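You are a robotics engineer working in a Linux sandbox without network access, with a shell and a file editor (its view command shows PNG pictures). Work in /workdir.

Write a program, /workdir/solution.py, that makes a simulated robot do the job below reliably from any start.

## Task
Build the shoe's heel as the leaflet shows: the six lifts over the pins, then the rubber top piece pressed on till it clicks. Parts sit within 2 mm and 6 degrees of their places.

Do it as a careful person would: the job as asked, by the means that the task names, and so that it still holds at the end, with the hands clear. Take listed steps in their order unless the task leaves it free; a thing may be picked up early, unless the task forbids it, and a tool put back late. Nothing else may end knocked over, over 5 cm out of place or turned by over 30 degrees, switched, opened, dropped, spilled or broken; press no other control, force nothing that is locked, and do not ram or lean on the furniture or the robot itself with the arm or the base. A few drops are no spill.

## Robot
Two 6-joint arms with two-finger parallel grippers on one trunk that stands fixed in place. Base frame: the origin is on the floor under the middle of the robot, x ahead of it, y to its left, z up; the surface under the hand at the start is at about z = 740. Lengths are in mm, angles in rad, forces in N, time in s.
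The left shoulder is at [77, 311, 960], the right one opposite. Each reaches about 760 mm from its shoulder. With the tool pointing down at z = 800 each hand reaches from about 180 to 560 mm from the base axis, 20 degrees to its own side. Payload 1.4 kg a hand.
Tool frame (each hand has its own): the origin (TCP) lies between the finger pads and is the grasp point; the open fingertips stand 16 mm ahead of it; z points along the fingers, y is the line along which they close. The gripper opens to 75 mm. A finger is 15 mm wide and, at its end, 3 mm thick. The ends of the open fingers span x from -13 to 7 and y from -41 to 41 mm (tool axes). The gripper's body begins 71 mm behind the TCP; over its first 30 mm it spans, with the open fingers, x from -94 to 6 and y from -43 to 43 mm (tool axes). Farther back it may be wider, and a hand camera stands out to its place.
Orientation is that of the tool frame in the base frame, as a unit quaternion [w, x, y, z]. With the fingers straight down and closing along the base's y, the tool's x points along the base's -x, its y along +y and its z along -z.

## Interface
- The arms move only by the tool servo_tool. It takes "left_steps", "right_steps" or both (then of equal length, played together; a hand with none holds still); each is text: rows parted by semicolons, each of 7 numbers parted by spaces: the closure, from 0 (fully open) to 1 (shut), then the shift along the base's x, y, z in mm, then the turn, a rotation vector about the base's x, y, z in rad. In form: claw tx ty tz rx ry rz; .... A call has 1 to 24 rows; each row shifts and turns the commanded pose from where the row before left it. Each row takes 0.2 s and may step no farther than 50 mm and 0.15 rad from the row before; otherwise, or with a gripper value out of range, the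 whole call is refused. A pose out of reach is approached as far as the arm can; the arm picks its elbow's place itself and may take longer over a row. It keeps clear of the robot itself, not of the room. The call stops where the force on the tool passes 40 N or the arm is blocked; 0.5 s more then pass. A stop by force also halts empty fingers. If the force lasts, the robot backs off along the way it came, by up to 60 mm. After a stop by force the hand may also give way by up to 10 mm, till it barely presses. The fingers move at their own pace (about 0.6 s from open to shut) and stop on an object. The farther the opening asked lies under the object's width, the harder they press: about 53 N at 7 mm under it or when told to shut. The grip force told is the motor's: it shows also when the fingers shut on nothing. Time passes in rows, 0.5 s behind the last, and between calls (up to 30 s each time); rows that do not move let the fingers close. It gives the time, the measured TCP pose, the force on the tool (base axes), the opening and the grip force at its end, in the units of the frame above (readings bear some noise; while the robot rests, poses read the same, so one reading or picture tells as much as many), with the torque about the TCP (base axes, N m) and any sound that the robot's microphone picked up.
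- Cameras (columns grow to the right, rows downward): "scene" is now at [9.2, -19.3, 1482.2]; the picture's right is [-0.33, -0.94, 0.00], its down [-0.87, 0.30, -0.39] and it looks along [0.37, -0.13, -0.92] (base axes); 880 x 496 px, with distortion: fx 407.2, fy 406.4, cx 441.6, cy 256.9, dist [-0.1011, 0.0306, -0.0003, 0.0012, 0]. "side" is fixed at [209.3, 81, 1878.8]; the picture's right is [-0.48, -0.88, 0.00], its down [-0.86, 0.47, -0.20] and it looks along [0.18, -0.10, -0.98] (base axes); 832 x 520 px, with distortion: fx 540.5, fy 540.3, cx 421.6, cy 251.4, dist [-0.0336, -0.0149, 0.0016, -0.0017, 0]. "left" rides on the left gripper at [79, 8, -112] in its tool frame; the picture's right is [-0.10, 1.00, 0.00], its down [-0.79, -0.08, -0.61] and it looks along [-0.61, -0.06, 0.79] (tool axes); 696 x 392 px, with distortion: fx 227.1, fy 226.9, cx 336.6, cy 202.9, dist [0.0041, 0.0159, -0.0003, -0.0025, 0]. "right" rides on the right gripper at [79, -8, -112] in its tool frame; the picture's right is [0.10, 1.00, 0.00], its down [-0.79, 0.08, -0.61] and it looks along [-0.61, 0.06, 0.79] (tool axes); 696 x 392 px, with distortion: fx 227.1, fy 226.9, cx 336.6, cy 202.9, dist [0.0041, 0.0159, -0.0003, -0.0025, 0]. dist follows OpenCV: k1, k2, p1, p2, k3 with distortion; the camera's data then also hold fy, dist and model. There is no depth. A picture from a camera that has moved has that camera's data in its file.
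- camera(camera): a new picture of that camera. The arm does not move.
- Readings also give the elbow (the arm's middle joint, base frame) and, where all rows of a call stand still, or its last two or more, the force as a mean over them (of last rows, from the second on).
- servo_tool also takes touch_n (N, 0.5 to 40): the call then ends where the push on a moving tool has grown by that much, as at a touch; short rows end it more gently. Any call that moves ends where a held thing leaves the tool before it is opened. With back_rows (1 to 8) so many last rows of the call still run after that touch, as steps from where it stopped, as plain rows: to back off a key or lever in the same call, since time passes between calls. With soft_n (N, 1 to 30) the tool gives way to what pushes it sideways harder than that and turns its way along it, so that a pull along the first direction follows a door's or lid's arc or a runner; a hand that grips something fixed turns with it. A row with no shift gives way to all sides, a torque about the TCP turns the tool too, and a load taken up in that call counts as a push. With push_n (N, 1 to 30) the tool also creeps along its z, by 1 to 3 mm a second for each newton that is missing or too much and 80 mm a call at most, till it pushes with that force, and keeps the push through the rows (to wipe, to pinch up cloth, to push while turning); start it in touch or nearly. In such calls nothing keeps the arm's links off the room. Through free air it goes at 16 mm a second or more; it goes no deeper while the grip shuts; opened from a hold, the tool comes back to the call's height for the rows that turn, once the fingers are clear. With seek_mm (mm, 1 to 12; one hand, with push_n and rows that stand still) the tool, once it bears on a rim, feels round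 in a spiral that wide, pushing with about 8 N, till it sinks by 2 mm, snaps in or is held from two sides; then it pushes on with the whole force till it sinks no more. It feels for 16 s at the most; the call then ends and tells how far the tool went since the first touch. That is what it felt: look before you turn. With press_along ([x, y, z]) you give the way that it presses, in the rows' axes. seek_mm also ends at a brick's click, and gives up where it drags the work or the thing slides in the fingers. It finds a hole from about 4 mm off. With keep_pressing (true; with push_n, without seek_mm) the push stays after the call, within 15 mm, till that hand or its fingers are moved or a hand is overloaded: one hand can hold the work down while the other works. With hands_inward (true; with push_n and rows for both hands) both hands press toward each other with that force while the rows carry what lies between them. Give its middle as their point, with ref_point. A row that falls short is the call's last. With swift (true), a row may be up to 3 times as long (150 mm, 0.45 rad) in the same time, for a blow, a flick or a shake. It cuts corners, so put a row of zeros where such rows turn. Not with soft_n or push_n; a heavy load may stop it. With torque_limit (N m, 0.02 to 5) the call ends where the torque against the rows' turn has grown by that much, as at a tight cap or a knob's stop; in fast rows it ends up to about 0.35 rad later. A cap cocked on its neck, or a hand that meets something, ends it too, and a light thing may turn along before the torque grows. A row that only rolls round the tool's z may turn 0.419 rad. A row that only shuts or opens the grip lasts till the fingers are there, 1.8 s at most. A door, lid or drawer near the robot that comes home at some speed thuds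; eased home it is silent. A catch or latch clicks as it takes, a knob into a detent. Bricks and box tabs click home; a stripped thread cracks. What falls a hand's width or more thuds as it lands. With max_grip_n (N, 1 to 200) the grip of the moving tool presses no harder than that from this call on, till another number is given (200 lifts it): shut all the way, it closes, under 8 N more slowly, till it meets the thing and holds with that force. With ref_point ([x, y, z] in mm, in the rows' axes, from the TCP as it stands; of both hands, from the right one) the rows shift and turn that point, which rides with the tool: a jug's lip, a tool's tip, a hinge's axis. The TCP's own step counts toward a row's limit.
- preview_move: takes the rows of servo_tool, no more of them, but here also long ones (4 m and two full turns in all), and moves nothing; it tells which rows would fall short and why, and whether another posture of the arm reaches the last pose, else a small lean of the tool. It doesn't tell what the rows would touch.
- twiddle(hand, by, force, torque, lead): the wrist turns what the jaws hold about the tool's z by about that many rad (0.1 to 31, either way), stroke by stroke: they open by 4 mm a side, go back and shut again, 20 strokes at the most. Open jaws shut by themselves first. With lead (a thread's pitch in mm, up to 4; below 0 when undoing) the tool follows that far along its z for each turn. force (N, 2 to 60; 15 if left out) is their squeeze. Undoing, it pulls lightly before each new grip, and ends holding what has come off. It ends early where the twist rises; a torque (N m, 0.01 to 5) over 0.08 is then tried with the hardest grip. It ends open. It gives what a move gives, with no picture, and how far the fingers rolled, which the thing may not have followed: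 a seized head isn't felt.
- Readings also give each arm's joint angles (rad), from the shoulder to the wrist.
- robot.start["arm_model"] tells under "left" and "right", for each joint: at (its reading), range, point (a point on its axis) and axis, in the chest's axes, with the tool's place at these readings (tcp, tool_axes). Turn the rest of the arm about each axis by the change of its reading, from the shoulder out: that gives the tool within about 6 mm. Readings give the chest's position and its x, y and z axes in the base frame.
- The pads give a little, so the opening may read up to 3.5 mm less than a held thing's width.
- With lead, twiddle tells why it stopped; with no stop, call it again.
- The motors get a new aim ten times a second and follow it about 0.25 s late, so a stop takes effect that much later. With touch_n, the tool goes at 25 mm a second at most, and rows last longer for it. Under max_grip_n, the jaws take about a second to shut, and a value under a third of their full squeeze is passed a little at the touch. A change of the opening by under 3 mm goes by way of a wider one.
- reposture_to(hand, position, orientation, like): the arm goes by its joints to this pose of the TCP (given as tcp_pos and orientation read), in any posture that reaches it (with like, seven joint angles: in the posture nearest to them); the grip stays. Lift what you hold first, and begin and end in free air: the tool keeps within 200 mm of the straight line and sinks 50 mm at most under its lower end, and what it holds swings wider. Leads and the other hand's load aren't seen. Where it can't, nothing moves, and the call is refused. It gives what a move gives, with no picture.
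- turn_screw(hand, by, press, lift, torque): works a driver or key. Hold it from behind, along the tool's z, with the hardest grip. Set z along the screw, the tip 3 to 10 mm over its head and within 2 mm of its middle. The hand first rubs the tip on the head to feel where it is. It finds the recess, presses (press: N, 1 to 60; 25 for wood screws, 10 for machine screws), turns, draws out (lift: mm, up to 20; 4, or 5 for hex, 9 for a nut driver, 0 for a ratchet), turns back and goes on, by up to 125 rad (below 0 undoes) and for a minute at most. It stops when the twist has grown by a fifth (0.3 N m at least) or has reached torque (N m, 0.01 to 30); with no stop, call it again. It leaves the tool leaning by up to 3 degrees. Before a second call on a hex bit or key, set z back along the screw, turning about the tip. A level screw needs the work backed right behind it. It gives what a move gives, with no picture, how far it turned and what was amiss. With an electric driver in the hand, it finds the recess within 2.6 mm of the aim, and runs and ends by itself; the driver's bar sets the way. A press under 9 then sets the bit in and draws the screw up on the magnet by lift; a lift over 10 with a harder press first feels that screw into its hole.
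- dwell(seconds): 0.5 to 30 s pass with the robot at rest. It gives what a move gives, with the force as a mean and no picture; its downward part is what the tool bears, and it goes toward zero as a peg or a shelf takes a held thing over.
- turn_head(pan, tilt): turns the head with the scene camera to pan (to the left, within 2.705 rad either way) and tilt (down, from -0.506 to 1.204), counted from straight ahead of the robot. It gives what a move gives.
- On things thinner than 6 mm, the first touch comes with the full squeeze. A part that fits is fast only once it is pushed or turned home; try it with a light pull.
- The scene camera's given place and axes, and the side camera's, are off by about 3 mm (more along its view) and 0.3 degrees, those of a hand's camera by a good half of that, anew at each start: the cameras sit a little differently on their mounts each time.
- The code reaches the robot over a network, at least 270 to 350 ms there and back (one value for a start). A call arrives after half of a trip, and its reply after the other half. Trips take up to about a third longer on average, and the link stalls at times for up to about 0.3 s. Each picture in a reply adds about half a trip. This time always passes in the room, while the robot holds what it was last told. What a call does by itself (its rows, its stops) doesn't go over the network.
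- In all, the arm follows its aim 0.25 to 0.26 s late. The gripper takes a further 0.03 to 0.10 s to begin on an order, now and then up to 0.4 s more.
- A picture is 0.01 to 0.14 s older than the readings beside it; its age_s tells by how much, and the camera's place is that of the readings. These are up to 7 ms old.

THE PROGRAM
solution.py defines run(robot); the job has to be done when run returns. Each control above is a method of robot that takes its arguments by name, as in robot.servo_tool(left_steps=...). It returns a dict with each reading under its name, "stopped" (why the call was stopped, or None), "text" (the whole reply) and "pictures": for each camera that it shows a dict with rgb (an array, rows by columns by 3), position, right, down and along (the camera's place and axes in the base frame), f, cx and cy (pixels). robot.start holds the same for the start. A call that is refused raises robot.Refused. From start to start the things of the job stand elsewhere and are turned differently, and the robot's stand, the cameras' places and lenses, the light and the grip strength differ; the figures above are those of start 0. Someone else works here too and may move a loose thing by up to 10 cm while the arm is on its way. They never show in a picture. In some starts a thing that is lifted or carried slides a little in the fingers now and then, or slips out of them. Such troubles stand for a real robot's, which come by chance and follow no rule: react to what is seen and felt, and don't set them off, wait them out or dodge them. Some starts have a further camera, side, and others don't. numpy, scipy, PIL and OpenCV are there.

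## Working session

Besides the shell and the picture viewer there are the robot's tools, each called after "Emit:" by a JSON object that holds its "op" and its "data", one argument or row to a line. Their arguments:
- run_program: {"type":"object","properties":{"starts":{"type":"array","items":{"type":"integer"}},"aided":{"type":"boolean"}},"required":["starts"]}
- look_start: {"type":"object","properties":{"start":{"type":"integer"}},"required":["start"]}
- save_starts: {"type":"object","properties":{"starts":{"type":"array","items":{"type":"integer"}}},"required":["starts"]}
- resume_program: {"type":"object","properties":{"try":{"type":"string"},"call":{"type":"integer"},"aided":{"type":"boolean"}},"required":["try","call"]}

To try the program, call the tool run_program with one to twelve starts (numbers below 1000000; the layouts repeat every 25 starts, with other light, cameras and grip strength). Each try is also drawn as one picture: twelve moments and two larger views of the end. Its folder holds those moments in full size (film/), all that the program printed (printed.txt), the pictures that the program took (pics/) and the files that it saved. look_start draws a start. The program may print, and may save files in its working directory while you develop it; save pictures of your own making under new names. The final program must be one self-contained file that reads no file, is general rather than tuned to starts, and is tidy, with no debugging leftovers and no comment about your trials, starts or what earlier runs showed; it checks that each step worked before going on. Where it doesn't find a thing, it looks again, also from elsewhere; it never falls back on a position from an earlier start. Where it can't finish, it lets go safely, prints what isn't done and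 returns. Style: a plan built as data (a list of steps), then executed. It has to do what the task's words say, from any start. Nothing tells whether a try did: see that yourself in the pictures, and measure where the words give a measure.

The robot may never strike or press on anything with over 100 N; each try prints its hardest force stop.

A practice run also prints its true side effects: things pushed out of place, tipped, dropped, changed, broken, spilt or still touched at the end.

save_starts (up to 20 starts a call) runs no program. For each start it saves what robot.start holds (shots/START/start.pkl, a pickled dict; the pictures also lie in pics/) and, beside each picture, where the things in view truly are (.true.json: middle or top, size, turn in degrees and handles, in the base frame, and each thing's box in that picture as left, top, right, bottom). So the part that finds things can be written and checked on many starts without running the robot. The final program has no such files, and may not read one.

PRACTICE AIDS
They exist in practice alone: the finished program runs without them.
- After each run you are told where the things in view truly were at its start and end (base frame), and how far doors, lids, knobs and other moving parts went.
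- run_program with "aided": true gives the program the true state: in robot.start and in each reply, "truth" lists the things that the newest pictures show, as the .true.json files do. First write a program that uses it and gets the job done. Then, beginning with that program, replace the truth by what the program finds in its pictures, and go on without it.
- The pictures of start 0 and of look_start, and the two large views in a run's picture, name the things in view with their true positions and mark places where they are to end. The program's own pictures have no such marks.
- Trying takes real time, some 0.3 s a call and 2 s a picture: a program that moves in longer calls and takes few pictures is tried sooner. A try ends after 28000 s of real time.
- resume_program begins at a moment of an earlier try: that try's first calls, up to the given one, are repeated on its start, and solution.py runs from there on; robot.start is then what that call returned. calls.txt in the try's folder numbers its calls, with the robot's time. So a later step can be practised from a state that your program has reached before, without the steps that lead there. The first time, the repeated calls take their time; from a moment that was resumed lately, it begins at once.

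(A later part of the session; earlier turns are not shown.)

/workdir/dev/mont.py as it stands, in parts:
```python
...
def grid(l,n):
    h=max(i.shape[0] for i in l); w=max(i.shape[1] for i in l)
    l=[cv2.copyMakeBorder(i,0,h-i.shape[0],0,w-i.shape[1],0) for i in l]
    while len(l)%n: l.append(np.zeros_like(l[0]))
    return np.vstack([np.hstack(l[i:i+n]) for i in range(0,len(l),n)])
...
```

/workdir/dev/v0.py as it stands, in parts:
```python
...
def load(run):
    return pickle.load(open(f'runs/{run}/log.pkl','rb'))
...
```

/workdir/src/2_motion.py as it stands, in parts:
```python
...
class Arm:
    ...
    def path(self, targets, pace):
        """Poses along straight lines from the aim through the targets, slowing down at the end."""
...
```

Emit:
{"op": "run_program", "data": {
  "starts": [6,7,8,9,10,11,13,14,15,26,27,29],
  "aided": true
}}

```text
start 6: the program ran to its end; ended at 564 s after 274 calls; force stops 0; side effects: none; picture: runs/015_start6/film.png
truly, at the start (base frame, mm): upturned shoe middle [579.0, -32.0, 820.0], turned -88.0 degrees; brown heel lift middle [546.0, -350.0, 761.0], turned -67.0 degrees; cream heel lift middle [462.0, 259.0, 761.0], turned -108.0 degrees; red heel lift middle [435.0, -284.0, 761.0], turned -60.0 degrees; blue heel lift middle [545.0, 157.0, 761.0], turned -101.0 degrees; green heel lift middle [455.0, 168.0, 761.0], turned -86.0 degrees; orange heel lift middle [527.0, -261.0, 761.0], turned -84.0 degrees; rubber top piece middle [558.0, 248.0, 762.0], turned -96.0 degrees; heel lift board middle [490.0, -317.0, 749.0], turned -75.0 degrees; cream tray middle [383.0, 735.0, 757.0], turned -90.0 degrees; heel lift board middle [502.0, 208.0, 749.0], turned -96.0 degrees
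truly, at the end (base frame, mm): upturned shoe middle [579.0, -32.0, 820.0], turned -88.0 degrees; brown heel lift middle [487.0, -35.0, 861.0], turned -87.0 degrees; cream heel lift middle [488.0, -35.0, 867.0], turned -88.0 degrees; red heel lift middle [489.0, -35.0, 873.0], turned -88.0 degrees; blue heel lift middle [490.0, -35.0, 879.0], turned -88.0 degrees; green heel lift middle [491.0, -35.0, 885.0], turned -87.0 degrees; orange heel lift middle [492.0, -35.0, 891.0], turned -87.0 degrees; rubber top piece middle [492.0, -35.0, 899.0], turned -88.0 degrees; heel lift board middle [490.0, -317.0, 749.0], turned -75.0 degrees; cream tray middle [383.0, 735.0, 757.0], turned -90.0 degrees; heel lift board middle [502.0, 208.0, 749.0], turned -96.0 degrees
   SOUND heard: snap
end: calls 274 t 563.9

start 7: the program ran to its end; ended at 621 s after 302 calls; force stops 0; side effects: none; picture: runs/015_start7/film.png
truly, at the start (base frame, mm): upturned shoe middle [585.0, -38.0, 820.0], turned -88.0 degrees; brown heel lift middle [544.0, -360.0, 761.0], turned -74.0 degrees; cream heel lift middle [471.0, 271.0, 761.0], turned -104.0 degrees; red heel lift middle [442.0, -280.0, 761.0], turned -67.0 degrees; blue heel lift middle [562.0, 176.0, 761.0], turned -97.0 degrees; green heel lift middle [471.0, 180.0, 761.0], turned -82.0 degrees; orange heel lift middle [536.0, -269.0, 761.0], turned -91.0 degrees; rubber top piece middle [567.0, 268.0, 762.0], turned -92.0 degrees; heel lift board middle [492.0, -321.0, 749.0], turned -82.0 degrees; cream tray middle [383.0, 735.0, 757.0], turned -90.0 degrees
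truly, at the end (base frame, mm): upturned shoe middle [585.0, -38.0, 820.0], turned -88.0 degrees; brown heel lift middle [494.0, -41.0, 861.0], turned -88.0 degrees; cream heel lift middle [494.0, -41.0, 867.0], turned -88.0 degrees; red heel lift middle [496.0, -41.0, 873.0], turned -88.0 degrees; blue heel lift middle [497.0, -41.0, 879.0], turned -87.0 degrees; green heel lift middle [497.0, -41.0, 885.0], turned -88.0 degrees; orange heel lift middle [498.0, -41.0, 891.0], turned -87.0 degrees; rubber top piece middle [499.0, -41.0, 899.0], turned -88.0 degrees; heel lift board middle [492.0, -321.0, 749.0], turned -82.0 degrees; cream tray middle [383.0, 735.0, 757.0], turned -90.0 degrees; heel lift board middle [515.0, 224.0, 749.0], turned -92.0 degrees
SETBACK 246 the rubber top piece is out of reach
SETBACK 272 the rubber top piece is out of reach
SETBACK 274 the rubber top piece is out of reach
   OFF AIM [ 2.84  3.08  7.03  0.01 -0.01  0.  ]
   SOUND heard: snap
end: calls 302 t 620.7

start 8: the program ran to its end; ended at 587 s after 294 calls; force stops 0; side effects: none; picture: runs/015_start8/film.png
truly, at the start (base frame, mm): upturned shoe middle [582.0, -35.0, 820.0], turned -99.0 degrees; brown heel lift middle [525.0, -346.0, 761.0], turned -81.0 degrees; cream heel lift middle [434.0, 285.0, 761.0], turned -97.0 degrees; red heel lift middle [433.0, -255.0, 761.0], turned -74.0 degrees; blue heel lift middle [536.0, 201.0, 761.0], turned -90.0 degrees; green heel lift middle [445.0, 194.0, 761.0], turned -75.0 degrees; orange heel lift middle [528.0, -255.0, 761.0], turned -98.0 degrees; rubber top piece middle [530.0, 293.0, 762.0], turned -85.0 degrees; cream tray middle [383.0, 735.0, 757.0], turned -90.0 degrees; heel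 lift board middle [478.0, -301.0, 749.0], turned -89.0 degrees; heel lift board middle [483.0, 243.0, 749.0], turned -85.0 degrees
truly, at the end (base frame, mm): upturned shoe middle [582.0, -35.0, 820.0], turned -99.0 degrees; brown heel lift middle [491.0, -20.0, 861.0], turned -100.0 degrees; cream heel lift middle [492.0, -20.0, 867.0], turned -100.0 degrees; red heel lift middle [493.0, -21.0, 873.0], turned -99.0 degrees; blue heel lift middle [494.0, -21.0, 879.0], turned -99.0 degrees; green heel lift middle [495.0, -20.0, 885.0], turned -99.0 degrees; orange heel lift middle [496.0, -21.0, 891.0], turned -99.0 degrees; rubber top piece middle [497.0, -21.0, 899.0], turned -99.0 degrees; heel lift board middle [478.0, -301.0, 749.0], turned -89.0 degrees; cream tray middle [383.0, 735.0, 757.0], turned -90.0 degrees; heel lift board middle [483.0, 243.0, 749.0], turned -85.0 degrees
SETBACK 234 the rubber top piece is out of reach
   SOUND heard: snap
end: calls 294 t 586.4

start 9: the program ran to its end; ended at 622 s after 299 calls; force stops 0; side effects: none; picture: runs/015_start9/film.png
truly, at the start (base frame, mm): upturned shoe middle [573.0, -60.0, 820.0], turned -88.0 degrees; brown heel lift middle [546.0, -338.0, 761.0], turned -74.0 degrees; cream heel lift middle [468.0, 287.0, 761.0], turned -103.0 degrees; red heel lift middle [444.0, -258.0, 761.0], turned -67.0 degrees; blue heel lift middle [560.0, 194.0, 761.0], turned -96.0 degrees; green heel lift middle [469.0, 196.0, 761.0], turned -81.0 degrees; orange heel lift middle [538.0, -247.0, 761.0], turned -91.0 degrees; rubber top piece middle [564.0, 286.0, 762.0], turned -91.0 degrees; heel lift board middle [494.0, -298.0, 749.0], turned -82.0 degrees; cream tray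 middle [383.0, 735.0, 757.0], turned -90.0 degrees; heel lift board middle [512.0, 241.0, 749.0], turned -91.0 degrees
truly, at the end (base frame, mm): upturned shoe middle [573.0, -60.0, 820.0], turned -88.0 degrees; brown heel lift middle [482.0, -63.0, 861.0], turned -88.0 degrees; cream heel lift middle [482.0, -64.0, 867.0], turned -87.0 degrees; red heel lift middle [483.0, -64.0, 873.0], turned -88.0 degrees; blue heel lift middle [484.0, -63.0, 879.0], turned -88.0 degrees; green heel lift middle [485.0, -63.0, 885.0], turned -88.0 degrees; orange heel lift middle [485.0, -63.0, 891.0], turned -88.0 degrees; rubber top piece middle [486.0, -63.0, 899.0], turned -88.0 degrees; heel lift board middle [494.0, -298.0, 749.0], turned -82.0 degrees; cream tray middle [383.0, 735.0, 757.0], turned -90.0 degrees; heel lift board middle [512.0, 241.0, 749.0], turned -91.0 degrees
   OFF AIM [-3.72  0.16 -7.96 -0.01  0.01 -0.  ]
   SOUND heard: snap
end: calls 299 t 621.7

start 10: the program ran to its end; ended at 590 s after 279 calls; force stops 0; side effects: none; picture: runs/015_start10/film.png
truly, at the start (base frame, mm): upturned shoe middle [576.0, -40.0, 820.0], turned -78.0 degrees; brown heel lift middle [539.0, -353.0, 761.0], turned -71.0 degrees; cream heel lift middle [442.0, 269.0, 761.0], turned -98.0 degrees; red heel lift middle [433.0, -279.0, 761.0], turned -64.0 degrees; blue heel lift middle [542.0, 184.0, 761.0], turned -91.0 degrees; green heel lift middle [451.0, 178.0, 761.0], turned -76.0 degrees; orange heel lift middle [526.0, -262.0, 761.0], turned -88.0 degrees; rubber top piece middle [538.0, 276.0, 762.0], turned -86.0 degrees; cream tray middle [383.0, 735.0, 757.0], turned -90.0 degrees; heel lift board middle [485.0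, -316.0, 749.0], turned -79.0 degrees; heel lift board middle [490.0, 227.0, 749.0], turned -86.0 degrees
truly, at the end (base frame, mm): upturned shoe middle [576.0, -40.0, 820.0], turned -78.0 degrees; brown heel lift middle [486.0, -59.0, 861.0], turned -78.0 degrees; cream heel lift middle [486.0, -59.0, 867.0], turned -78.0 degrees; red heel lift middle [488.0, -59.0, 873.0], turned -77.0 degrees; blue heel lift middle [489.0, -59.0, 879.0], turned -78.0 degrees; green heel lift middle [489.0, -58.0, 885.0], turned -77.0 degrees; orange heel lift middle [490.0, -58.0, 891.0], turned -78.0 degrees; rubber top piece middle [491.0, -58.0, 899.0], turned -78.0 degrees; heel lift board middle [485.0, -316.0, 749.0], turned -79.0 degrees; cream tray middle [383.0, 735.0, 757.0], turned -90.0 degrees; heel lift board middle [490.0, 227.0, 749.0], turned -86.0 degrees
   SOUND heard: snap
end: calls 279 t 589.8

start 11: the program ran to its end; ended at 555 s after 278 calls; force stops 0; side effects: none; picture: runs/015_start11/film.png
truly, at the start (base frame, mm): upturned shoe middle [577.0, -52.0, 820.0], turned -95.0 degrees; brown heel lift middle [541.0, -355.0, 761.0], turned -88.0 degrees; cream heel lift middle [453.0, 281.0, 761.0], turned -107.0 degrees; red heel lift middle [461.0, -254.0, 761.0], turned -81.0 degrees; blue heel lift middle [539.0, 182.0, 761.0], turned -100.0 degrees; green heel lift middle [448.0, 190.0, 761.0], turned -85.0 degrees; orange heel lift middle [555.0, -265.0, 761.0], turned -105.0 degrees; rubber top piece middle [549.0, 273.0, 762.0], turned -95.0 degrees; heel lift board middle [500.0, -305.0, 749.0], turned -96.0 degrees; cream tray middle [383.0, 735.0, 757.0], turned -90.0 degrees; heel lift board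 middle [494.0, 232.0, 749.0], turned -95.0 degrees
truly, at the end (base frame, mm): upturned shoe middle [577.0, -52.0, 820.0], turned -95.0 degrees; brown heel lift middle [486.0, -44.0, 861.0], turned -95.0 degrees; cream heel lift middle [486.0, -44.0, 867.0], turned -95.0 degrees; red heel lift middle [488.0, -44.0, 873.0], turned -95.0 degrees; blue heel lift middle [488.0, -45.0, 879.0], turned -94.0 degrees; green heel lift middle [489.0, -44.0, 885.0], turned -94.0 degrees; orange heel lift middle [490.0, -44.0, 891.0], turned -95.0 degrees; rubber top piece middle [491.0, -45.0, 899.0], turned -95.0 degrees; heel lift board middle [500.0, -305.0, 749.0], turned -96.0 degrees; cream tray middle [383.0, 735.0, 757.0], turned -90.0 degrees; heel lift board middle [494.0, 232.0, 749.0], turned -95.0 degrees
   SOUND heard: snap
end: calls 278 t 555.3

start 13: the program ran to its end; ended at 592 s after 296 calls; force stops 0; side effects: none; picture: runs/015_start13/film.png
truly, at the start (base frame, mm): upturned shoe middle [584.0, -49.0, 820.0], turned -83.0 degrees; brown heel lift middle [539.0, -376.0, 761.0], turned -79.0 degrees; cream heel lift middle [449.0, 274.0, 761.0], turned -100.0 degrees; red heel lift middle [444.0, -288.0, 761.0], turned -72.0 degrees; blue heel lift middle [546.0, 186.0, 761.0], turned -93.0 degrees; green heel lift middle [455.0, 183.0, 761.0], turned -78.0 degrees; orange heel lift middle [539.0, -285.0, 761.0], turned -96.0 degrees; rubber top piece middle [545.0, 278.0, 762.0], turned -88.0 degrees; heel lift board middle [490.0, -332.0, 749.0], turned -87.0 degrees; cream tray middle [383.0, 735.0, 757.0], turned -90.0 degrees; heel lift board middle [496.0, 230.0, 749.0], turned -88.0 degrees
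truly, at the end (base frame, mm): upturned shoe middle [584.0, -49.0, 820.0], turned -83.0 degrees; brown heel lift middle [493.0, -61.0, 861.0], turned -83.0 degrees; cream heel lift middle [493.0, -61.0, 867.0], turned -83.0 degrees; red heel lift middle [495.0, -61.0, 873.0], turned -83.0 degrees; blue heel lift middle [496.0, -61.0, 879.0], turned -83.0 degrees; green heel lift middle [496.0, -60.0, 885.0], turned -83.0 degrees; orange heel lift middle [497.0, -60.0, 891.0], turned -82.0 degrees; rubber top piece middle [498.0, -60.0, 899.0], turned -82.0 degrees; heel lift board middle [490.0, -332.0, 749.0], turned -87.0 degrees; cream tray middle [383.0, 735.0, 757.0], turned -90.0 degrees; heel lift board middle [496.0, 230.0, 749.0], turned -88.0 degrees
   SOUND heard: snap
end: calls 296 t 591.7

start 14: the program ran to its end; ended at 597 s after 286 calls; force stops 0; side effects: none; picture: runs/015_start14/film.png
truly, at the start (base frame, mm): upturned shoe middle [578.0, -47.0, 820.0], turned -86.0 degrees; brown heel lift middle [536.0, -317.0, 761.0], turned -71.0 degrees; cream heel lift middle [460.0, 269.0, 761.0], turned -102.0 degrees; red heel lift middle [430.0, -243.0, 761.0], turned -64.0 degrees; blue heel lift middle [555.0, 178.0, 761.0], turned -95.0 degrees; green heel lift middle [464.0, 178.0, 761.0], turned -80.0 degrees; orange heel lift middle [523.0, -226.0, 761.0], turned -88.0 degrees; rubber top piece middle [557.0, 270.0, 762.0], turned -90.0 degrees; cream tray middle [383.0, 735.0, 757.0], turned -90.0 degrees; heel lift board middle [482.0, -280.0, 749.0], turned -79.0 degrees; heel lift board middle [506.0, 224.0, 749.0], turned -90.0 degrees
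truly, at the end (base frame, mm): upturned shoe middle [578.0, -47.0, 820.0], turned -86.0 degrees; brown heel lift middle [487.0, -53.0, 861.0], turned -86.0 degrees; cream heel lift middle [488.0, -53.0, 867.0], turned -86.0 degrees; red heel lift middle [488.0, -54.0, 873.0], turned -86.0 degrees; blue heel lift middle [490.0, -53.0, 879.0], turned -85.0 degrees; green heel lift middle [491.0, -53.0, 885.0], turned -86.0 degrees; orange heel lift middle [491.0, -53.0, 891.0], turned -86.0 degrees; rubber top piece middle [492.0, -53.0, 899.0], turned -85.0 degrees; heel lift board middle [482.0, -280.0, 749.0], turned -79.0 degrees; cream tray middle [383.0, 735.0, 757.0], turned -90.0 degrees; heel lift board middle [506.0, 224.0, 749.0], turned -90.0 degrees
   SOUND heard: snap
end: calls 286 t 596.7

start 15: the program ran to its end; ended at 622 s after 315 calls; force stops 0; side effects: none; picture: runs/015_start15/film.png
truly, at the start (base frame, mm): upturned shoe middle [582.0, -42.0, 820.0], turned -105.0 degrees; brown heel lift middle [548.0, -352.0, 761.0], turned -66.0 degrees; cream heel lift middle [444.0, 270.0, 761.0], turned -94.0 degrees; red heel lift middle [435.0, -289.0, 761.0], turned -59.0 degrees; blue heel lift middle [550.0, 193.0, 761.0], turned -87.0 degrees; green heel lift middle [459.0, 180.0, 761.0], turned -72.0 degrees; orange heel lift middle [526.0, -263.0, 761.0], turned -83.0 degrees; rubber top piece middle [539.0, 284.0, 762.0], turned -82.0 degrees; heel lift board middle [490.0, -321.0, 749.0], turned -74.0 degrees; cream tray middle [383.0, 735.0, 757.0], turned -90.0 degrees; heel lift board middle [495.0, 231.0, 749.0], turned -82.0 degrees
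truly, at the end (base frame, mm): upturned shoe middle [582.0, -42.0, 820.0], turned -105.0 degrees; brown heel lift middle [493.0, -19.0, 861.0], turned -104.0 degrees; cream heel lift middle [495.0, -19.0, 867.0], turned -104.0 degrees; red heel lift middle [495.0, -19.0, 873.0], turned -104.0 degrees; blue heel lift middle [497.0, -19.0, 879.0], turned -104.0 degrees; green heel lift middle [497.0, -19.0, 885.0], turned -104.0 degrees; orange heel lift middle [498.0, -20.0, 891.0], turned -105.0 degrees; rubber top piece middle [498.0, -20.0, 899.0], turned -105.0 degrees; heel lift board middle [490.0, -321.0, 749.0], turned -74.0 degrees; cream tray middle [383.0, 735.0, 757.0], turned -90.0 degrees; heel lift board middle [495.0, 231.0, 749.0], turned -82.0 degrees
SETBACK 279 the rubber top piece is out of reach
SETBACK 285 the rubber top piece is not where it was seen
   SOUND heard: snap
end: calls 315 t 622.3

start 26: the program ran to its end; ended at 632 s after 296 calls; force stops 0; side effects: none; picture: runs/015_start26/film.png
truly, at the start (base frame, mm): upturned shoe middle [575.0, -43.0, 820.0], turned -105.0 degrees; brown heel lift middle [539.0, -358.0, 761.0], turned -85.0 degrees; cream heel lift middle [466.0, 280.0, 761.0], turned -115.0 degrees; red heel lift middle [454.0, -261.0, 761.0], turned -78.0 degrees; blue heel lift middle [537.0, 170.0, 761.0], turned -108.0 degrees; green heel lift middle [449.0, 190.0, 761.0], turned -93.0 degrees; orange heel lift middle [548.0, -268.0, 761.0], turned -102.0 degrees; rubber top piece middle [560.0, 259.0, 762.0], turned -103.0 degrees; heel lift board middle [496.0, -310.0, 749.0], turned -93.0 degrees; cream tray middle [383.0, 735.0, 757.0], turned -90.0 degrees; heel lift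 board middle [500.0, 225.0, 749.0], turned -103.0 degrees
truly, at the end (base frame, mm): upturned shoe middle [575.0, -43.0, 820.0], turned -105.0 degrees; brown heel lift middle [486.0, -20.0, 861.0], turned -105.0 degrees; cream heel lift middle [487.0, -20.0, 867.0], turned -104.0 degrees; red heel lift middle [488.0, -20.0, 873.0], turned -105.0 degrees; blue heel lift middle [489.0, -21.0, 879.0], turned -105.0 degrees; green heel lift middle [490.0, -20.0, 885.0], turned -105.0 degrees; orange heel lift middle [491.0, -21.0, 891.0], turned -105.0 degrees; rubber top piece middle [491.0, -21.0, 899.0], turned -104.0 degrees; heel lift board middle [496.0, -310.0, 749.0], turned -93.0 degrees; cream tray middle [383.0, 735.0, 757.0], turned -90.0 degrees; heel lift board middle [500.0, 225.0, 749.0], turned -103.0 degrees
SETBACK 217 the orange lift is not held by its sides
   SOUND heard: snap
end: calls 296 t 631.5

start 27: the program ran to its end; ended at 614 s after 291 calls; force stops 0; side effects: none; picture: runs/015_start27/film.png
truly, at the start (base frame, mm): upturned shoe middle [574.0, -13.0, 820.0], turned -91.0 degrees; brown heel lift middle [518.0, -376.0, 761.0], turned -96.0 degrees; cream heel lift middle [450.0, 258.0, 761.0], turned -88.0 degrees; red heel lift middle [453.0, -264.0, 761.0], turned -89.0 degrees; blue heel lift middle [563.0, 191.0, 761.0], turned -81.0 degrees; green heel lift middle [474.0, 170.0, 761.0], turned -66.0 degrees; orange heel lift middle [545.0, -288.0, 761.0], turned -113.0 degrees; rubber top piece middle [544.0, 281.0, 762.0], turned -76.0 degrees; heel lift board middle [485.0, -320.0, 749.0], turned -104.0 degrees; cream tray middle [383.0, 735.0, 757.0], turned -90.0 degrees; heel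 lift board middle [505.0, 224.0, 749.0], turned -76.0 degrees
truly, at the end (base frame, mm): upturned shoe middle [574.0, -13.0, 820.0], turned -91.0 degrees; brown heel lift middle [483.0, -11.0, 861.0], turned -91.0 degrees; cream heel lift middle [483.0, -12.0, 867.0], turned -91.0 degrees; red heel lift middle [485.0, -11.0, 873.0], turned -91.0 degrees; blue heel lift middle [486.0, -11.0, 879.0], turned -91.0 degrees; green heel lift middle [486.0, -11.0, 885.0], turned -91.0 degrees; orange heel lift middle [487.0, -12.0, 891.0], turned -91.0 degrees; rubber top piece middle [488.0, -12.0, 899.0], turned -90.0 degrees; heel lift board middle [485.0, -320.0, 749.0], turned -104.0 degrees; cream tray middle [383.0, 735.0, 757.0], turned -90.0 degrees; heel lift board middle [505.0, 224.0, 749.0], turned -76.0 degrees
   OFF AIM [ 4.    1.93  6.71  0.02 -0.   -0.  ]
   OFF AIM [-3.16 -4.42 -8.04 -0.02  0.01  0.  ]
   SOUND heard: snap
end: calls 291 t 613.7

start 29: the program ran to its end; ended at 590 s after 288 calls; force stops 0; side effects: none; picture: runs/015_start29/film.png
truly, at the start (base frame, mm): upturned shoe middle [571.0, -61.0, 820.0], turned -96.0 degrees; brown heel lift middle [559.0, -366.0, 761.0], turned -66.0 degrees; cream heel lift middle [460.0, 273.0, 761.0], turned -108.0 degrees; red heel lift middle [446.0, -302.0, 761.0], turned -59.0 degrees; blue heel lift middle [544.0, 172.0, 761.0], turned -101.0 degrees; green heel lift middle [453.0, 182.0, 761.0], turned -86.0 degrees; orange heel lift middle [537.0, -277.0, 761.0], turned -83.0 degrees; rubber top piece middle [556.0, 263.0, 762.0], turned -96.0 degrees; heel lift board middle [502.0, -335.0, 749.0], turned -74.0 degrees; cream tray middle [383.0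, 735.0, 757.0], turned -90.0 degrees; heel lift board middle [500.0, 223.0, 749.0], turned -96.0 degrees
truly, at the end (base frame, mm): upturned shoe middle [571.0, -61.0, 820.0], turned -96.0 degrees; brown heel lift middle [480.0, -51.0, 861.0], turned -96.0 degrees; cream heel lift middle [481.0, -51.0, 867.0], turned -97.0 degrees; red heel lift middle [482.0, -51.0, 873.0], turned -96.0 degrees; blue heel lift middle [482.0, -51.0, 879.0], turned -96.0 degrees; green heel lift middle [483.0, -51.0, 885.0], turned -97.0 degrees; orange heel lift middle [484.0, -52.0, 891.0], turned -97.0 degrees; rubber top piece middle [485.0, -52.0, 899.0], turned -96.0 degrees; heel lift board middle [502.0, -335.0, 749.0], turned -74.0 degrees; cream tray middle [383.0, 735.0, 757.0], turned -90.0 degrees; heel lift board middle [500.0, 223.0, 749.0], turned -96.0 degrees
   OFF AIM [-2.21 -3.73 -7.03 -0.02  0.02 -0.  ]
SETBACK 242 the rubber top piece is out of reach
   SOUND heard: snap
end: calls 288 t 589.8
```

```bash
cd /workdir; for s in 7 8 15 29 26; do echo "--- $s"; grep -B4 -A3 SETBACK runs/015_start$s/out.txt | grep -v -E "heel \[|SEATED|== check|  seat|settle" | cut -c1-150; done
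```

```text
--- 7
== fetch rubber top piece call 244
locate rubber top piece [681.07  -1.23 757.97] [ 0.   0.  90.9] 0.75 true [567.0, 268.0, 762.0] -2 0
SETBACK 246 the rubber top piece is out of reach
== fetch rubber top piece call 246
locate rubber top piece [565.85 264.5  757.22] [ 0.  -0.  -2.3] 0.76 true [567.0, 268.0, 762.0] -2 0
relay left 0 [ 6.11  0.   19.93] [180.  20. 180.] [350.   0. 740.] [0.  0.  2.2]
--
  put down True [350.06  -0.21 740.94] [-0.5 -0.2  1.9]
locate rubber top piece [679.56  -1.22 759.43] [ 0.   0.  91.6] 0.76 true [353.0, 0.0, 744.0] 1 0
SETBACK 272 the rubber top piece is out of reach
== fetch rubber top piece call 272
locate rubber top piece [679.56  -1.39 759.44] [ 0.   0.  90.7] 0.75 true [353.0, 0.0, 744.0] 1 0
SETBACK 274 the rubber top piece is out of reach
== fetch rubber top piece call 274
locate rubber top piece [343.57  -3.1  757.96] [0.  0.1 1.8] 0.76 true [353.0, 0.0, 744.0] 1 0
   OFF AIM [ 2.84  3.08  7.03  0.01 -0.01  0.  ]
--- 8
== fetch rubber top piece call 232
locate rubber top piece [670.84 -88.41 759.42] [ -0.    0.  -98.2] 0.73 true [530.0, 293.0, 762.0] 5 0
SETBACK 234 the rubber top piece is out of reach
== fetch rubber top piece call 234
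locate rubber top piece [528.81 292.31 757.86] [-0.  -0.   4.8] 0.73 true [530.0, 293.0, 762.0] 5 0
relay left 0 [ 6.11  0.   19.93] [180.  20. 180.] [350.   0. 740.] [ 0.   0.  -9.5]
--- 15
  sight left [534.44 282.3  756.91] [-0.3  1.1  8.6] 0.92 tint 0.09 true [539.0, 284.0, 762.0] 8 0
  put down True [349.89  -0.72 739.79] [ -0.2  -0.1 -14.5]
locate rubber top piece [660.72 -96.62 759.55] [   0.     0.  -104.2] 0.72 true [355.0, -2.0, 744.0] -16 0
SETBACK 279 the rubber top piece is out of reach
== fetch rubber top piece call 279
locate rubber top piece [341.74   1.54 757.96] [  0.    0.1 -15.6] 0.74 true [355.0, -2.0, 744.0] -16 0
  sight right [348.2    8.83 743.03] [  3.    1.5 -18.9] 0.93 tint 0.09 true [355.0, -2.0, 744.0] -16 0
  sight right [348.37  -0.89 733.28] [  5.    1.2 -28.4] 0.24 tint 0.28 true [390.0, -48.0, 744.0] -6 0
SETBACK 285 the rubber top piece is not where it was seen
== fetch rubber top piece call 289
locate rubber top piece [375.19 -43.12 757.97] [-0.   0.1 -5.6] 0.76 true [390.0, -48.0, 744.0] -6 0
  sight right [383.6  -37.78 742.32] [ 3.3  0.7 -8.4] 0.95 tint 0.09 true [390.0, -48.0, 744.0] -6 0
--- 29
== fetch rubber top piece call 240
locate rubber top piece [ 648.7  -105.4   766.22] [ -0.    0.  -94.6] 0.78 true [556.0, 263.0, 762.0] -6 0
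SETBACK 242 the rubber top piece is out of reach
== fetch rubber top piece call 242
locate rubber top piece [547.95 262.73 758.51] [ 0.  -0.  -5.8] 0.74 true [556.0, 263.0, 762.0] -6 0
relay left 0 [ 6.11  0.   19.93] [180.  20. 180.] [350.   0. 740.] [ 0.   0.  -6.4]
--- 26
  sight right [ 541.24 -290.4   762.72] [ 1.4  3.4 74.7] 0.41 tint 0.20 true [548.0, -268.0, 761.0] -12 0
SETBACK 217 the orange lift is not held by its sides
== fetch orange lift call 221
locate orange lift [ 550.18 -271.52  759.52] [  0.    0.1 -12.3] 0.58 true [548.0, -268.0, 761.0] -12 0
  sight right [ 543.27 -266.24  748.79] [ -0.7   3.6 -13.1] 0.90 tint 0.10 true [548.0, -268.0, 761.0] -12 0
```

```bash
cd /workdir; grep -B7 SETBACK runs/015_start26/out.txt | cut -c1-140; cat runs/01[35]_start*/out.txt | grep "  sight" | awk '{for(i=1;i<=NF;i++) if($i=="tint"){print $(i-1)}}' | sort -n | awk '{a[NR]=$1} END{print NR; for(i=1;i<=12;i++) printf "%s ",a[i]; print a[int(NR/10)],a[int(NR/2)]}'; cat runs/01[35]_start*/out.txt | grep "  sight" | awk '{for(i=1;i<=NF;i++) if($i=="tint"){print $(i+1)}}' | sort -n | tail -8 | tr '\n' ' '; ls runs/015_start26/pics | tail -50 | head -20 | tr '\n' ' '; grep -n camera runs/015_start26/calls.txt | awk -F: '$1>200 && $1<222'
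```

```text
== fetch orange lift call 206
locate orange lift [ 552.23 -272.42  758.93] [-0. -0. 82.] 0.55 true [548.0, -268.0, 761.0] -12 0
  sight right [ 542.18 -286.35  765.96] [-1.8  2.  77. ] 0.48 tint 0.19 true [548.0, -268.0, 761.0] -12 0
  sight right [ 541.24 -290.4   762.72] [ 1.4  3.4 74.7] 0.41 tint 0.20 true [548.0, -268.0, 761.0] -12 0
   settle [-1.55  0.64 -1.07]
   settle [1.05 0.24 0.03]
   settle [-0.15  0.34  0.43]
SETBACK 217 the orange lift is not held by its sides
416
0.24 0.41 0.48 0.48 0.49 0.57 0.57 0.57 0.58 0.61 0.63 0.64 0.74 0.85
0.24 0.24 0.24 0.24 0.25 0.25 0.28 0.29 229_right.json 229_right.png 231_right.json 231_right.png 234_right.json 234_right.png 241_right.json 241_right.png 245_scene.json 245_scene.png 247_right.json 247_right.png 249_right.json 249_right.png 257_right.json 257_right.png 261_scene.json 261_scene.png 263_right.json 263_right.png 204:204 427.7 s camera
208:208 435.6 s camera
210:210 441.3 s camera
212:212 444.1 s camera
219:219 461.6 s camera
```

```bash
cd /workdir; export OMP_NUM_THREADS=1 OPENBLAS_NUM_THREADS=1; ls runs/015_start26/pics | grep png | sed -n '50,62p' | tr '\n' ' '; grep -H "  sight" runs/01[35]_start*/out.txt | awk '{for(i=1;i<=NF;i++) if($i=="tint" && $(i-1)<0.66){print}}' | cut -c1-150; python - <<'EOF'
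import pickle,cv2,numpy as np,sys
sys.path.insert(0,'dev'); from mont import grid
L=pickle.load(open('runs/015_start26/log.pkl','rb'))
a=L[208][2]['pictures']['scene']['rgb']; b=L[210][2]['pictures']['right']['rgb']
cv2.imwrite('tmp/a.png',grid([cv2.resize(a[190:330,520:700,::-1],None,fx=3,fy=3,interpolation=cv2.INTER_CUBIC),cv2.resize(b[60:270,220:480,::-1][::-1,::-1],None,fx=2,fy=2)],2))
EOF
```

```text
234_right.png 241_right.png 245_scene.png 247_right.png 249_right.png 257_right.png 261_scene.png 263_right.png 265_right.png 274_right.png 276_right.png 281_right.png 288_right.png runs/013_start12/out.txt:  sight right [319.22  16.83 744.84] [ 4.9 -0.5 14.2] 0.61 tint 0.09 true [327.0, 4.0, 743.0] 19 0
runs/013_start12/out.txt:  sight right [321.66  22.35 742.55] [ 3.4  2.7 13.7] 0.48 tint 0.02 true [327.0, 3.0, 743.0] 19 0
runs/013_start12/out.txt:  sight right [319.53  16.18 743.26] [ 4.8 -0.6 13.7] 0.49 tint 0.07 true [327.0, 3.0, 743.0] 19 0
runs/013_start12/out.txt:  sight right [ 544.5  -288.98  763.69] [ -0.4   1.9 -13.8] 0.65 tint 0.01 true [542.0, -294.0, 761.0] -10 0
runs/013_start4/out.txt:  sight right [314.27  -2.32 736.08] [-0.4  4.1 -0.4] 0.57 tint 0.07 true [323.0, -1.0, 743.0] -3 0
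runs/013_start4/out.txt:  sight right [318.89  -3.15 737.58] [ 0.1  4.2 -1.1] 0.64 tint 0.19 true [323.0, -1.0, 743.0] -3 0
runs/015_start10/out.txt:  sight right [348.19  23.15 744.15] [ 1.5 -1.  11.1] 0.58 tint 0.04 true [354.0, 13.0, 743.0] 13 0
runs/015_start10/out.txt:  sight right [347.31  21.77 744.34] [ 2.3 -0.6 10.8] 0.65 tint 0.14 true [354.0, 13.0, 743.0] 13 0
runs/015_start13/out.txt:  sight right [344.6   24.2  748.13] [ 5.3 -1.6  3.4] 0.57 tint 0.05 true [353.0, 0.0, 743.0] 5 0
runs/015_start15/out.txt:  sight right [348.37  -0.89 733.28] [  5.    1.2 -28.4] 0.24 tint 0.28 true [390.0, -48.0, 744.0] -6 0
runs/015_start26/out.txt:  sight right [ 536.03 -354.26  748.01] [0.6 0.5 3.1] 0.57 tint 0.11 true [539.0, -358.0, 761.0] 5 0
runs/015_start26/out.txt:  sight right [ 542.18 -286.35  765.96] [-1.8  2.  77. ] 0.48 tint 0.19 true [548.0, -268.0, 761.0] -12 0
runs/015_start26/out.txt:  sight right [ 541.24 -290.4   762.72] [ 1.4  3.4 74.7] 0.41 tint 0.20 true [548.0, -268.0, 761.0] -12 0
runs/015_start8/out.txt:  sight right [349.55  19.95 741.33] [  1.5   1.  -11.8] 0.63 tint 0.05 true [357.0, 8.0, 743.0] -13 0
```

View /workdir/tmp/a.png

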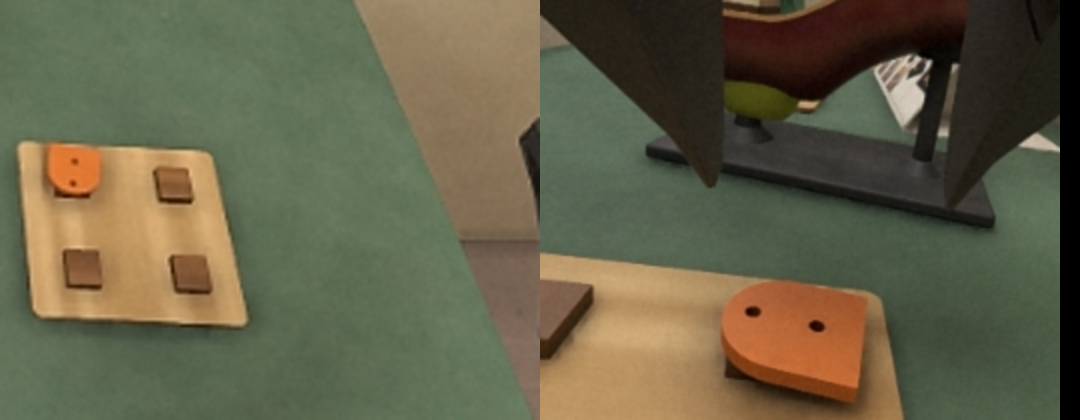

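```bash
cd /workdir; cat > dev/stats.py <<'EOF'
import sys,re,glob,numpy as np
def nums(s): return np.array(list(map(float,re.findall(r'-?\d+\.?\d*(?:e-?\d+)?',s))))
for f in sorted(sum((glob.glob(f'/workdir/runs/{a}*/out.txt') for a in sys.argv[1:]),[])):
    step=''; out=[]; feel={}; seat=[]; z=[]; press=0; notes=[]
    for l in open(f):
        if l.startswith('=='): step=l.split()[1]; part=l.split()[2][:3]
        elif l.startswith('  hold'):
            v=nums(l)
            if np.abs(v[1:4]).max()>3 or np.abs(v[4:7]).max()>3.5 or v[7]<0.55: notes.append(f'{part}/{step} hold {v[1:8]}')
        elif l.startswith('   feel'): feel[part]=feel.get(part,0)+1
        elif l.startswith('   sinks'): notes.append(part+' sinks')
        elif l.startswith('  SEATED'): z.append(nums(l)[2])
        elif l.startswith('  press'): press=nums(l)[0]
        elif l.startswith('  heel') and nums(l)[6]<0.55: notes.append(f'{part}/{step} heel {nums(l)[6]}')
    print(f.split('/')[-2],'feel',list(feel.values()),'z',np.round(z).astype(int),'press',press,'; '.join(notes))
EOF
python dev/stats.py 015
```

```text
015_start10 feel [1, 1, 1, 1, 1, 4, 2] z [-1 -1 -1 -1 -2 -1  0] press 0 cre/carry hold [-2.15  0.45 -0.67 -0.4  -5.   -0.2   0.82]
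015_start11 feel [2, 2, 1, 1, 1, 1, 1] z [-1 -1 -1 -1 -1 -1  0] press 16.0 
015_start13 feel [1, 1, 1, 16, 1, 1, 1] z [-2 -1 -1 -1 -1  0  0] press 16.0 cre/carry hold [-1.99 -1.24  0.48 -0.2  -4.8   0.    0.78]; red/carry hold [-2.92  0.41  0.09  2.   -5.    0.2   0.85]; ora/carry hold [-0.61  0.67  1.46  4.8   0.    0.2   0.86]
015_start14 feel [1, 1, 1, 1, 1, 1, 1] z [-1 -1  0 -1 -1 -1  0] press 16.0 ora/carry hold [1.62 1.24 1.21 3.6  0.4  0.1  0.89]
015_start15 feel [15, 8, 1, 2, 2, 1, 1] z [-1  0 -1  0 -1 -1  0] press 16.0 
015_start26 feel [3, 1, 1, 1, 1, 1, 1] z [-1 -1 -1  0  0  0  0] press 0 
015_start27 feel [9, 1, 1, 1, 1, 1, 2] z [-1 -1 -1  0 -1 -1  0] press 0 bro sinks
015_start29 feel [1, 1, 1, 1, 1, 1, 1] z [-1 -1 -1 -1 -2  0  0] press 0 
015_start6 feel [1, 1, 1, 1, 1, 1, 1] z [-1 -1 -1 -1  1 -1 -1] press 0 
015_start7 feel [1, 1, 1, 1, 1, 1, 3] z [-1 -1 -1 -1 -1  0  0] press 0 
015_start8 feel [1, 1, 1, 1, 1, 1, 14] z [-1 -1 -1  0  0 -1  0] press 22.0 blu/carry hold [ 3.25 -0.23 -0.17  0.4  -0.4  -0.4   0.83]
015_start9 feel [3, 1, 1, 1, 1, 1, 1] z [-1 -1  0 -1  1  0  0] press 22.0 cre/carry hold [-3.17  1.05 -0.18  0.2  -4.4  -0.2   0.82]; ora/carry hold [ 0.39  1.35  1.03  3.8  -0.2  -0.    0.89]
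```

```bash
cd /workdir; for s in 13 9 10; do echo "-- $s"; grep -B4 -A3 "== carry cream" runs/015_start$s/out.txt | grep -v -E "settle|heel|==" | cut -c1-130; done; grep -B4 -A3 "== carry red" runs/015_start13/out.txt | grep -v -E "settle|heel|==" | cut -c1-130; echo;  grep -A32 "== thread blue" runs/015_start13/out.txt | cut -c1-120;  grep -A28 "== thread brown" runs/015_start15/out.txt | cut -c1-120
```

```text
-- 13
locate cream lift [337.42   6.6  758.7 ] [0.  0.  6.1] 0.63 true [348.0, 2.0, 743.0] 5 0
  sight right [342.27  26.49 750.48] [5.  4.4 4.3] 0.80 tint 0.08 true [348.0, 2.0, 743.0] 5 0
  sight right [343.68  21.34 749.45] [5.5 4.1 4.5] 0.74 tint 0.16 true [348.0, 2.0, 743.0] 5 0
  hold 54.0 [-1.99 -1.24  0.48] [-0.2 -4.8  0. ] 0.78 tip [ 7.18  0.73 -0.39]
  rel [-5.35 -1.11 19.25] [ 0.1 -5.4 -0. ] true [487.0, -60.0, 921.0] 7 5
-- 9
  sight right [350.85  12.93 745.07] [1.  2.8 3.7] 0.75 tint 0.16 true [349.0, 1.0, 743.0] 4 0
  hold 54.2 [-3.17  1.05 -0.18] [ 0.2 -4.4 -0.2] 0.82 tip [ 8.17 -0.35 -0.03]
  rel [-5.51  0.08 16.78] [-0.2 -4.7  0.1] true [476.0, -63.0, 919.0] 3 5
-- 10
locate cream lift [344.43  13.38 758.05] [-0.  -0.  13.7] 0.57 true [351.0, 11.0, 743.0] 13 0
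  sight right [349.12  22.47 745.41] [ 1.8  4.2 10.9] 0.81 tint 0.06 true [351.0, 11.0, 743.0] 13 0
  sight right [349.78  19.7  744.83] [ 2.1  4.  11. ] 0.75 tint 0.15 true [351.0, 11.0, 743.0] 13 0
  hold 54.1 [-2.15  0.45 -0.67] [-0.4 -5.  -0.2] 0.82 tip [ 7.06 -0.51  0.44]
  rel [-5.43  0.71 19.24] [-0.5 -5.8 -0.2] true [480.0, -59.0, 922.0] 12 6
locate red lift [ 443.27 -282.04  759.08] [-0.  -0.  18.4] 0.95 true [444.0, -288.0, 761.0] 18 0
  sight right [ 448.91 -281.45  765.52] [ 1.6  1.2 16.9] 0.71 tint 0.10 true [444.0, -288.0, 761.0] 18 0
  sight right [ 447.39 -283.75  764.85] [ 1.6  0.8 16.8] 0.69 tint 0.15 true [444.0, -288.0, 761.0] 18 0
  hold 51.8 [-2.92  0.41  0.09] [ 2.  -5.   0.2] 0.85 tip [ 8.77 -0.42 -0.74]
  rel [-5.18  0.59 19.36] [ 2.1 -5.7 -0. ] true [489.0, -59.0, 921.0] 8 6

== thread blue lift call 142
   settle [-1.4  -0.76 -0.86]
  hold 49.2 [-0.35  0.36 -0.3 ] [-0. -0.  0.] 0.79 tip [ 5.25 -0.33 -0.34]
  heel [493.65 -47.04 869.45] [ 4.5 -2.2  6.5] 0.75
  rel [-1.03 -0.07  4.8 ] [-0.1  0.5 -0.4] true [493.0, -60.0, 907.0] 7 1
   settle [-0.68 -0.31 -0.93]
   start [-0.34 -0.21  3.08]
   feel [0.4 0. ] [ 1.76  1.36 -0.17] [-1.6 -2.1  1.8]
   feel [ 1.6  -0.68] [ 1.97  0.59 -0.35] [-4.2 -2.2  0.3]
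   feel [ 2.8  -0.97] [ 3.16  0.47 -0.35] [-4.5 -1.7  1.8]
   feel [ 4.   -1.21] [ 3.63  0.52 -0.34] [-4.2 -2.1  1.5]
   feel [ 5.2  -1.47] [ 4.55  0.58 -0.24] [-1.1  0.1  1.8]
   feel [ 5.2  -1.47] [ 4.55  0.58 -0.24] [-1.1  0.1  1.8]
   feel [ 4.   -1.76] [ 4.51  0.85 -0.34] [-3.7 -2.4  0.6]
   feel [ 2.8  -2.18] [4.46 0.64 0.05] [-2.6 -0.9  0.8]
   feel [ 1.6  -2.51] [4.1  0.82 0.15] [-1.3 -1.  -0.1]
   feel [ 0.4  -2.91] [4.09 0.92 0.13] [-2.5 -0.9 -0.6]
   feel [-0.8  -3.37] [ 3.9   1.3  -0.07] [-7.  -3.9 -0.4]
   feel [-2.   -4.02] [3.98 0.28 0.43] [-3.6 -1.8 -1.1]
   feel [-3.2  -4.17] [3.18 1.43 0.42] [-7.6 -5.1 -1.1]
   feel [-4.4  -4.88] [-0.42 -2.14 -0.46] [-3.  -0.9 -0.5]
   feel [-5.6  -3.81] [-0.31 -1.51 -4.87] [-6.8 -3.5 -1.8]
   feel [-5.6  -3.81] [ -0.06  -1.14 -10.07] [-2.7 -2.3 -1.2]
== seat blue lift call 160
  hold 49.2 [-0.14  0.03  0.19] [ 0.1  0.2 -0.3] 0.73 tip [ 5.4  -0.33 -0.51]
  heel [492.77 -48.4  869.62] [ 4.5 -1.9  6.5] 0.73
  rel [  0.62   0.09 -10.06] [ 1.1 -1.3 -0.2] true [495.0, -61.0, 892.0] 8 1
  seat [  1.27   1.48 -23.12] -22.0 [-0.6 -0.9  1.5]
== check blue lift call 166
  heel [493.53 -47.55 870.21] [ 4.7 -3.   6.7] 0.76
  SEATED [ 0.39 -0.3  -0.79] [-0.3  0.5 -0.3] 0.71 tint 0.15 true [496.0, -61.0, 879.0] 7 0
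== fetch green lift call 169
locate green lift [449.57 187.3  758.01] [-0.  -0.1 13. ] 0.88 true [455.0, 183.0, 761.0] 12 0
== thread brown lift call 20
   settle [-0.51 -0.41 -2.11]
  hold 56.6 [ 0.07  0.29 -0.66] [0.  0.1 0.1] 0.79 tip [ 4.88 -0.37 -1.41]
  heel [497.44 -14.31 861.73] [  3.2   1.3 -17. ] 0.71
  rel [-0.64  0.49  3.14] [-0.2  0.4 -0.5] true [494.0, -18.0, 906.0] -15 1
   settle [-0.73  0.28 -0.57]
   start [-0.43  0.07  3.43]
   feel [0.4 0. ] [ 1.54  1.58 -0.47] [0.9 1.6 2. ]
   feel [ 1.6  -0.79] [ 2.39  1.18 -0.97] [-9.  -7.9 -1.7]
   feel [ 2.8  -1.38] [ 3.18  1.58 -0.97] [-8.7 -8.3 -1.3]
   feel [ 4.   -2.17] [ 4.22  2.07 -0.57] [-4.6 -3.4 -0.7]
   feel [ 4.   -2.17] [ 4.22  2.07 -0.57] [-4.6 -3.4 -0.7]
   feel [ 2.8  -3.21] [ 4.64  1.19 -0.47] [-3.9 -2.  -0.3]
   feel [ 1.6 -3.8] [ 2.72  0.51 -0.58] [-4.6 -3.8 -0.5]
   feel [ 0.4  -4.06] [ 3.    0.6  -0.88] [-9.  -8.  -1.8]
   feel [-0.8  -4.36] [ 2.67  0.72 -0.47] [-2.9 -2.2 -0.7]
   feel [-2.   -4.72] [ 2.13  0.53 -0.48] [-3.1 -3.2 -0.3]
   feel [-3.2  -4.99] [-0.28 -1.75 -0.68] [-5.2 -4.3 -1.1]
   feel [-4.4  -4.11] [-0.56 -1.34 -0.58] [ 0.2 -0.2  2.6]
   feel [-5.6  -3.44] [-2.6   0.23 -1.48] [3.4 2.6 1.6]
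   feel [-6.8  -3.55] [-2.05 -0.16 -2.38] [-2.7 -2.2 -0.4]
   feel [-8.   -3.47] [-2.63  0.39 -5.18] [-1.  -1.7 -1.3]
== seat brown lift call 37
  hold 56.6 [-0.34 -0.28  0.9 ] [ 0.   0.2 -0.5] 0.81 tip [ 5.23 -0.05 -2.28]
  heel [496.68 -13.6  861.99] [  3.2   1.3 -16.8] 0.65
  rel [-2.07 -0.42 -4.57] [ 1.5 -1.1 -0.9] true [493.0, -19.0, 898.0] -15 1
  seat [ -0.66  -0.54 -39.07] -40.0 [-7.4 -6.5 -1. ]
== check brown lift call 43
  heel [495.18 -14.03 861.13] [  3.4   0.2 -17. ] 0.82
```

```bash
cd /workdir; cat > dev/stats2.py <<'EOF'
import sys,re,glob,numpy as np
np.set_printoptions(precision=2,suppress=True,linewidth=170)
def nums(s): return np.array(list(map(float,re.findall(r'-?\d+\.?\d*(?:e-?\d+)?',s))))
R=[]
for f in sorted(sum((glob.glob(f'/workdir/runs/{a}*/out.txt') for a in sys.argv[1:]),[])):
    L=open(f).read().split('\n')
    for i,l in enumerate(L):
        if l.startswith('== thread'): part=l.split()[2][:3]
        if l.startswith('   start'):
            s=nums(l); F=[]
            for m in L[i+1:]:
                if m.startswith('   feel'): F.append(nums(m)[2:5])
                elif not m.startswith('   sinks'): break
            R.append((part=='rub',*s,*F[0],*F[-1],len(F)))
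            if len(F)>1: print(f.split('/')[-2],part,s,F[0],F[-1],len(F))
R=np.array(R)
for rub in (0,1):
    for one in (1,0):
        Q=R[(R[:,0]==rub)&((R[:,-1]==1)==one)]; print('rub',rub,'first',one,len(Q),Q.mean(0)[1:],Q.std(0)[1:])
EOF
python dev/stats2.py 015
```

```text
015_start10 ora [1.   0.33 4.08] [ 1.16  0.5  -1.08] [ 1.05 -0.8  -8.6 ] 4
015_start11 bro [ 1.01 -0.73  3.78] [ 0.74  0.26 -4.05] [  0.64   0.07 -12.43] 2
015_start11 cre [ 0.01 -0.42  2.82] [ 1.42 -0.73 -4.84] [  1.55  -1.3  -11.72] 2
015_start13 blu [-0.34 -0.21  3.08] [ 1.76  1.36 -0.17] [ -0.06  -1.14 -10.07] 16
015_start15 bro [-0.43  0.07  3.43] [ 1.54  1.58 -0.47] [-2.63  0.39 -5.18] 15
015_start15 cre [-0.3  -0.82  2.23] [2.37 1.91 0.84] [ 1.57 -0.08 -7.76] 8
015_start15 blu [0.92 0.28 4.76] [ 0.82  0.85 -0.94] [ 0.42 -0.26 -9.34] 2
015_start15 gre [1.25 0.08 3.94] [ 0.91  0.39 -3.65] [  1.09  -0.4  -11.85] 2
015_start26 bro [0.32 0.52 3.36] [0.32 0.11 0.15] [ 2.14 -0.11 -8.05] 3Traceback (most recent call last):
  File "/workdir/dev/stats2.py", line 14, in <module>
    R.append((part=='rub',*s,*F[0],*F[-1],len(F)))
                              ~^^^
IndexError: list index out of range
```

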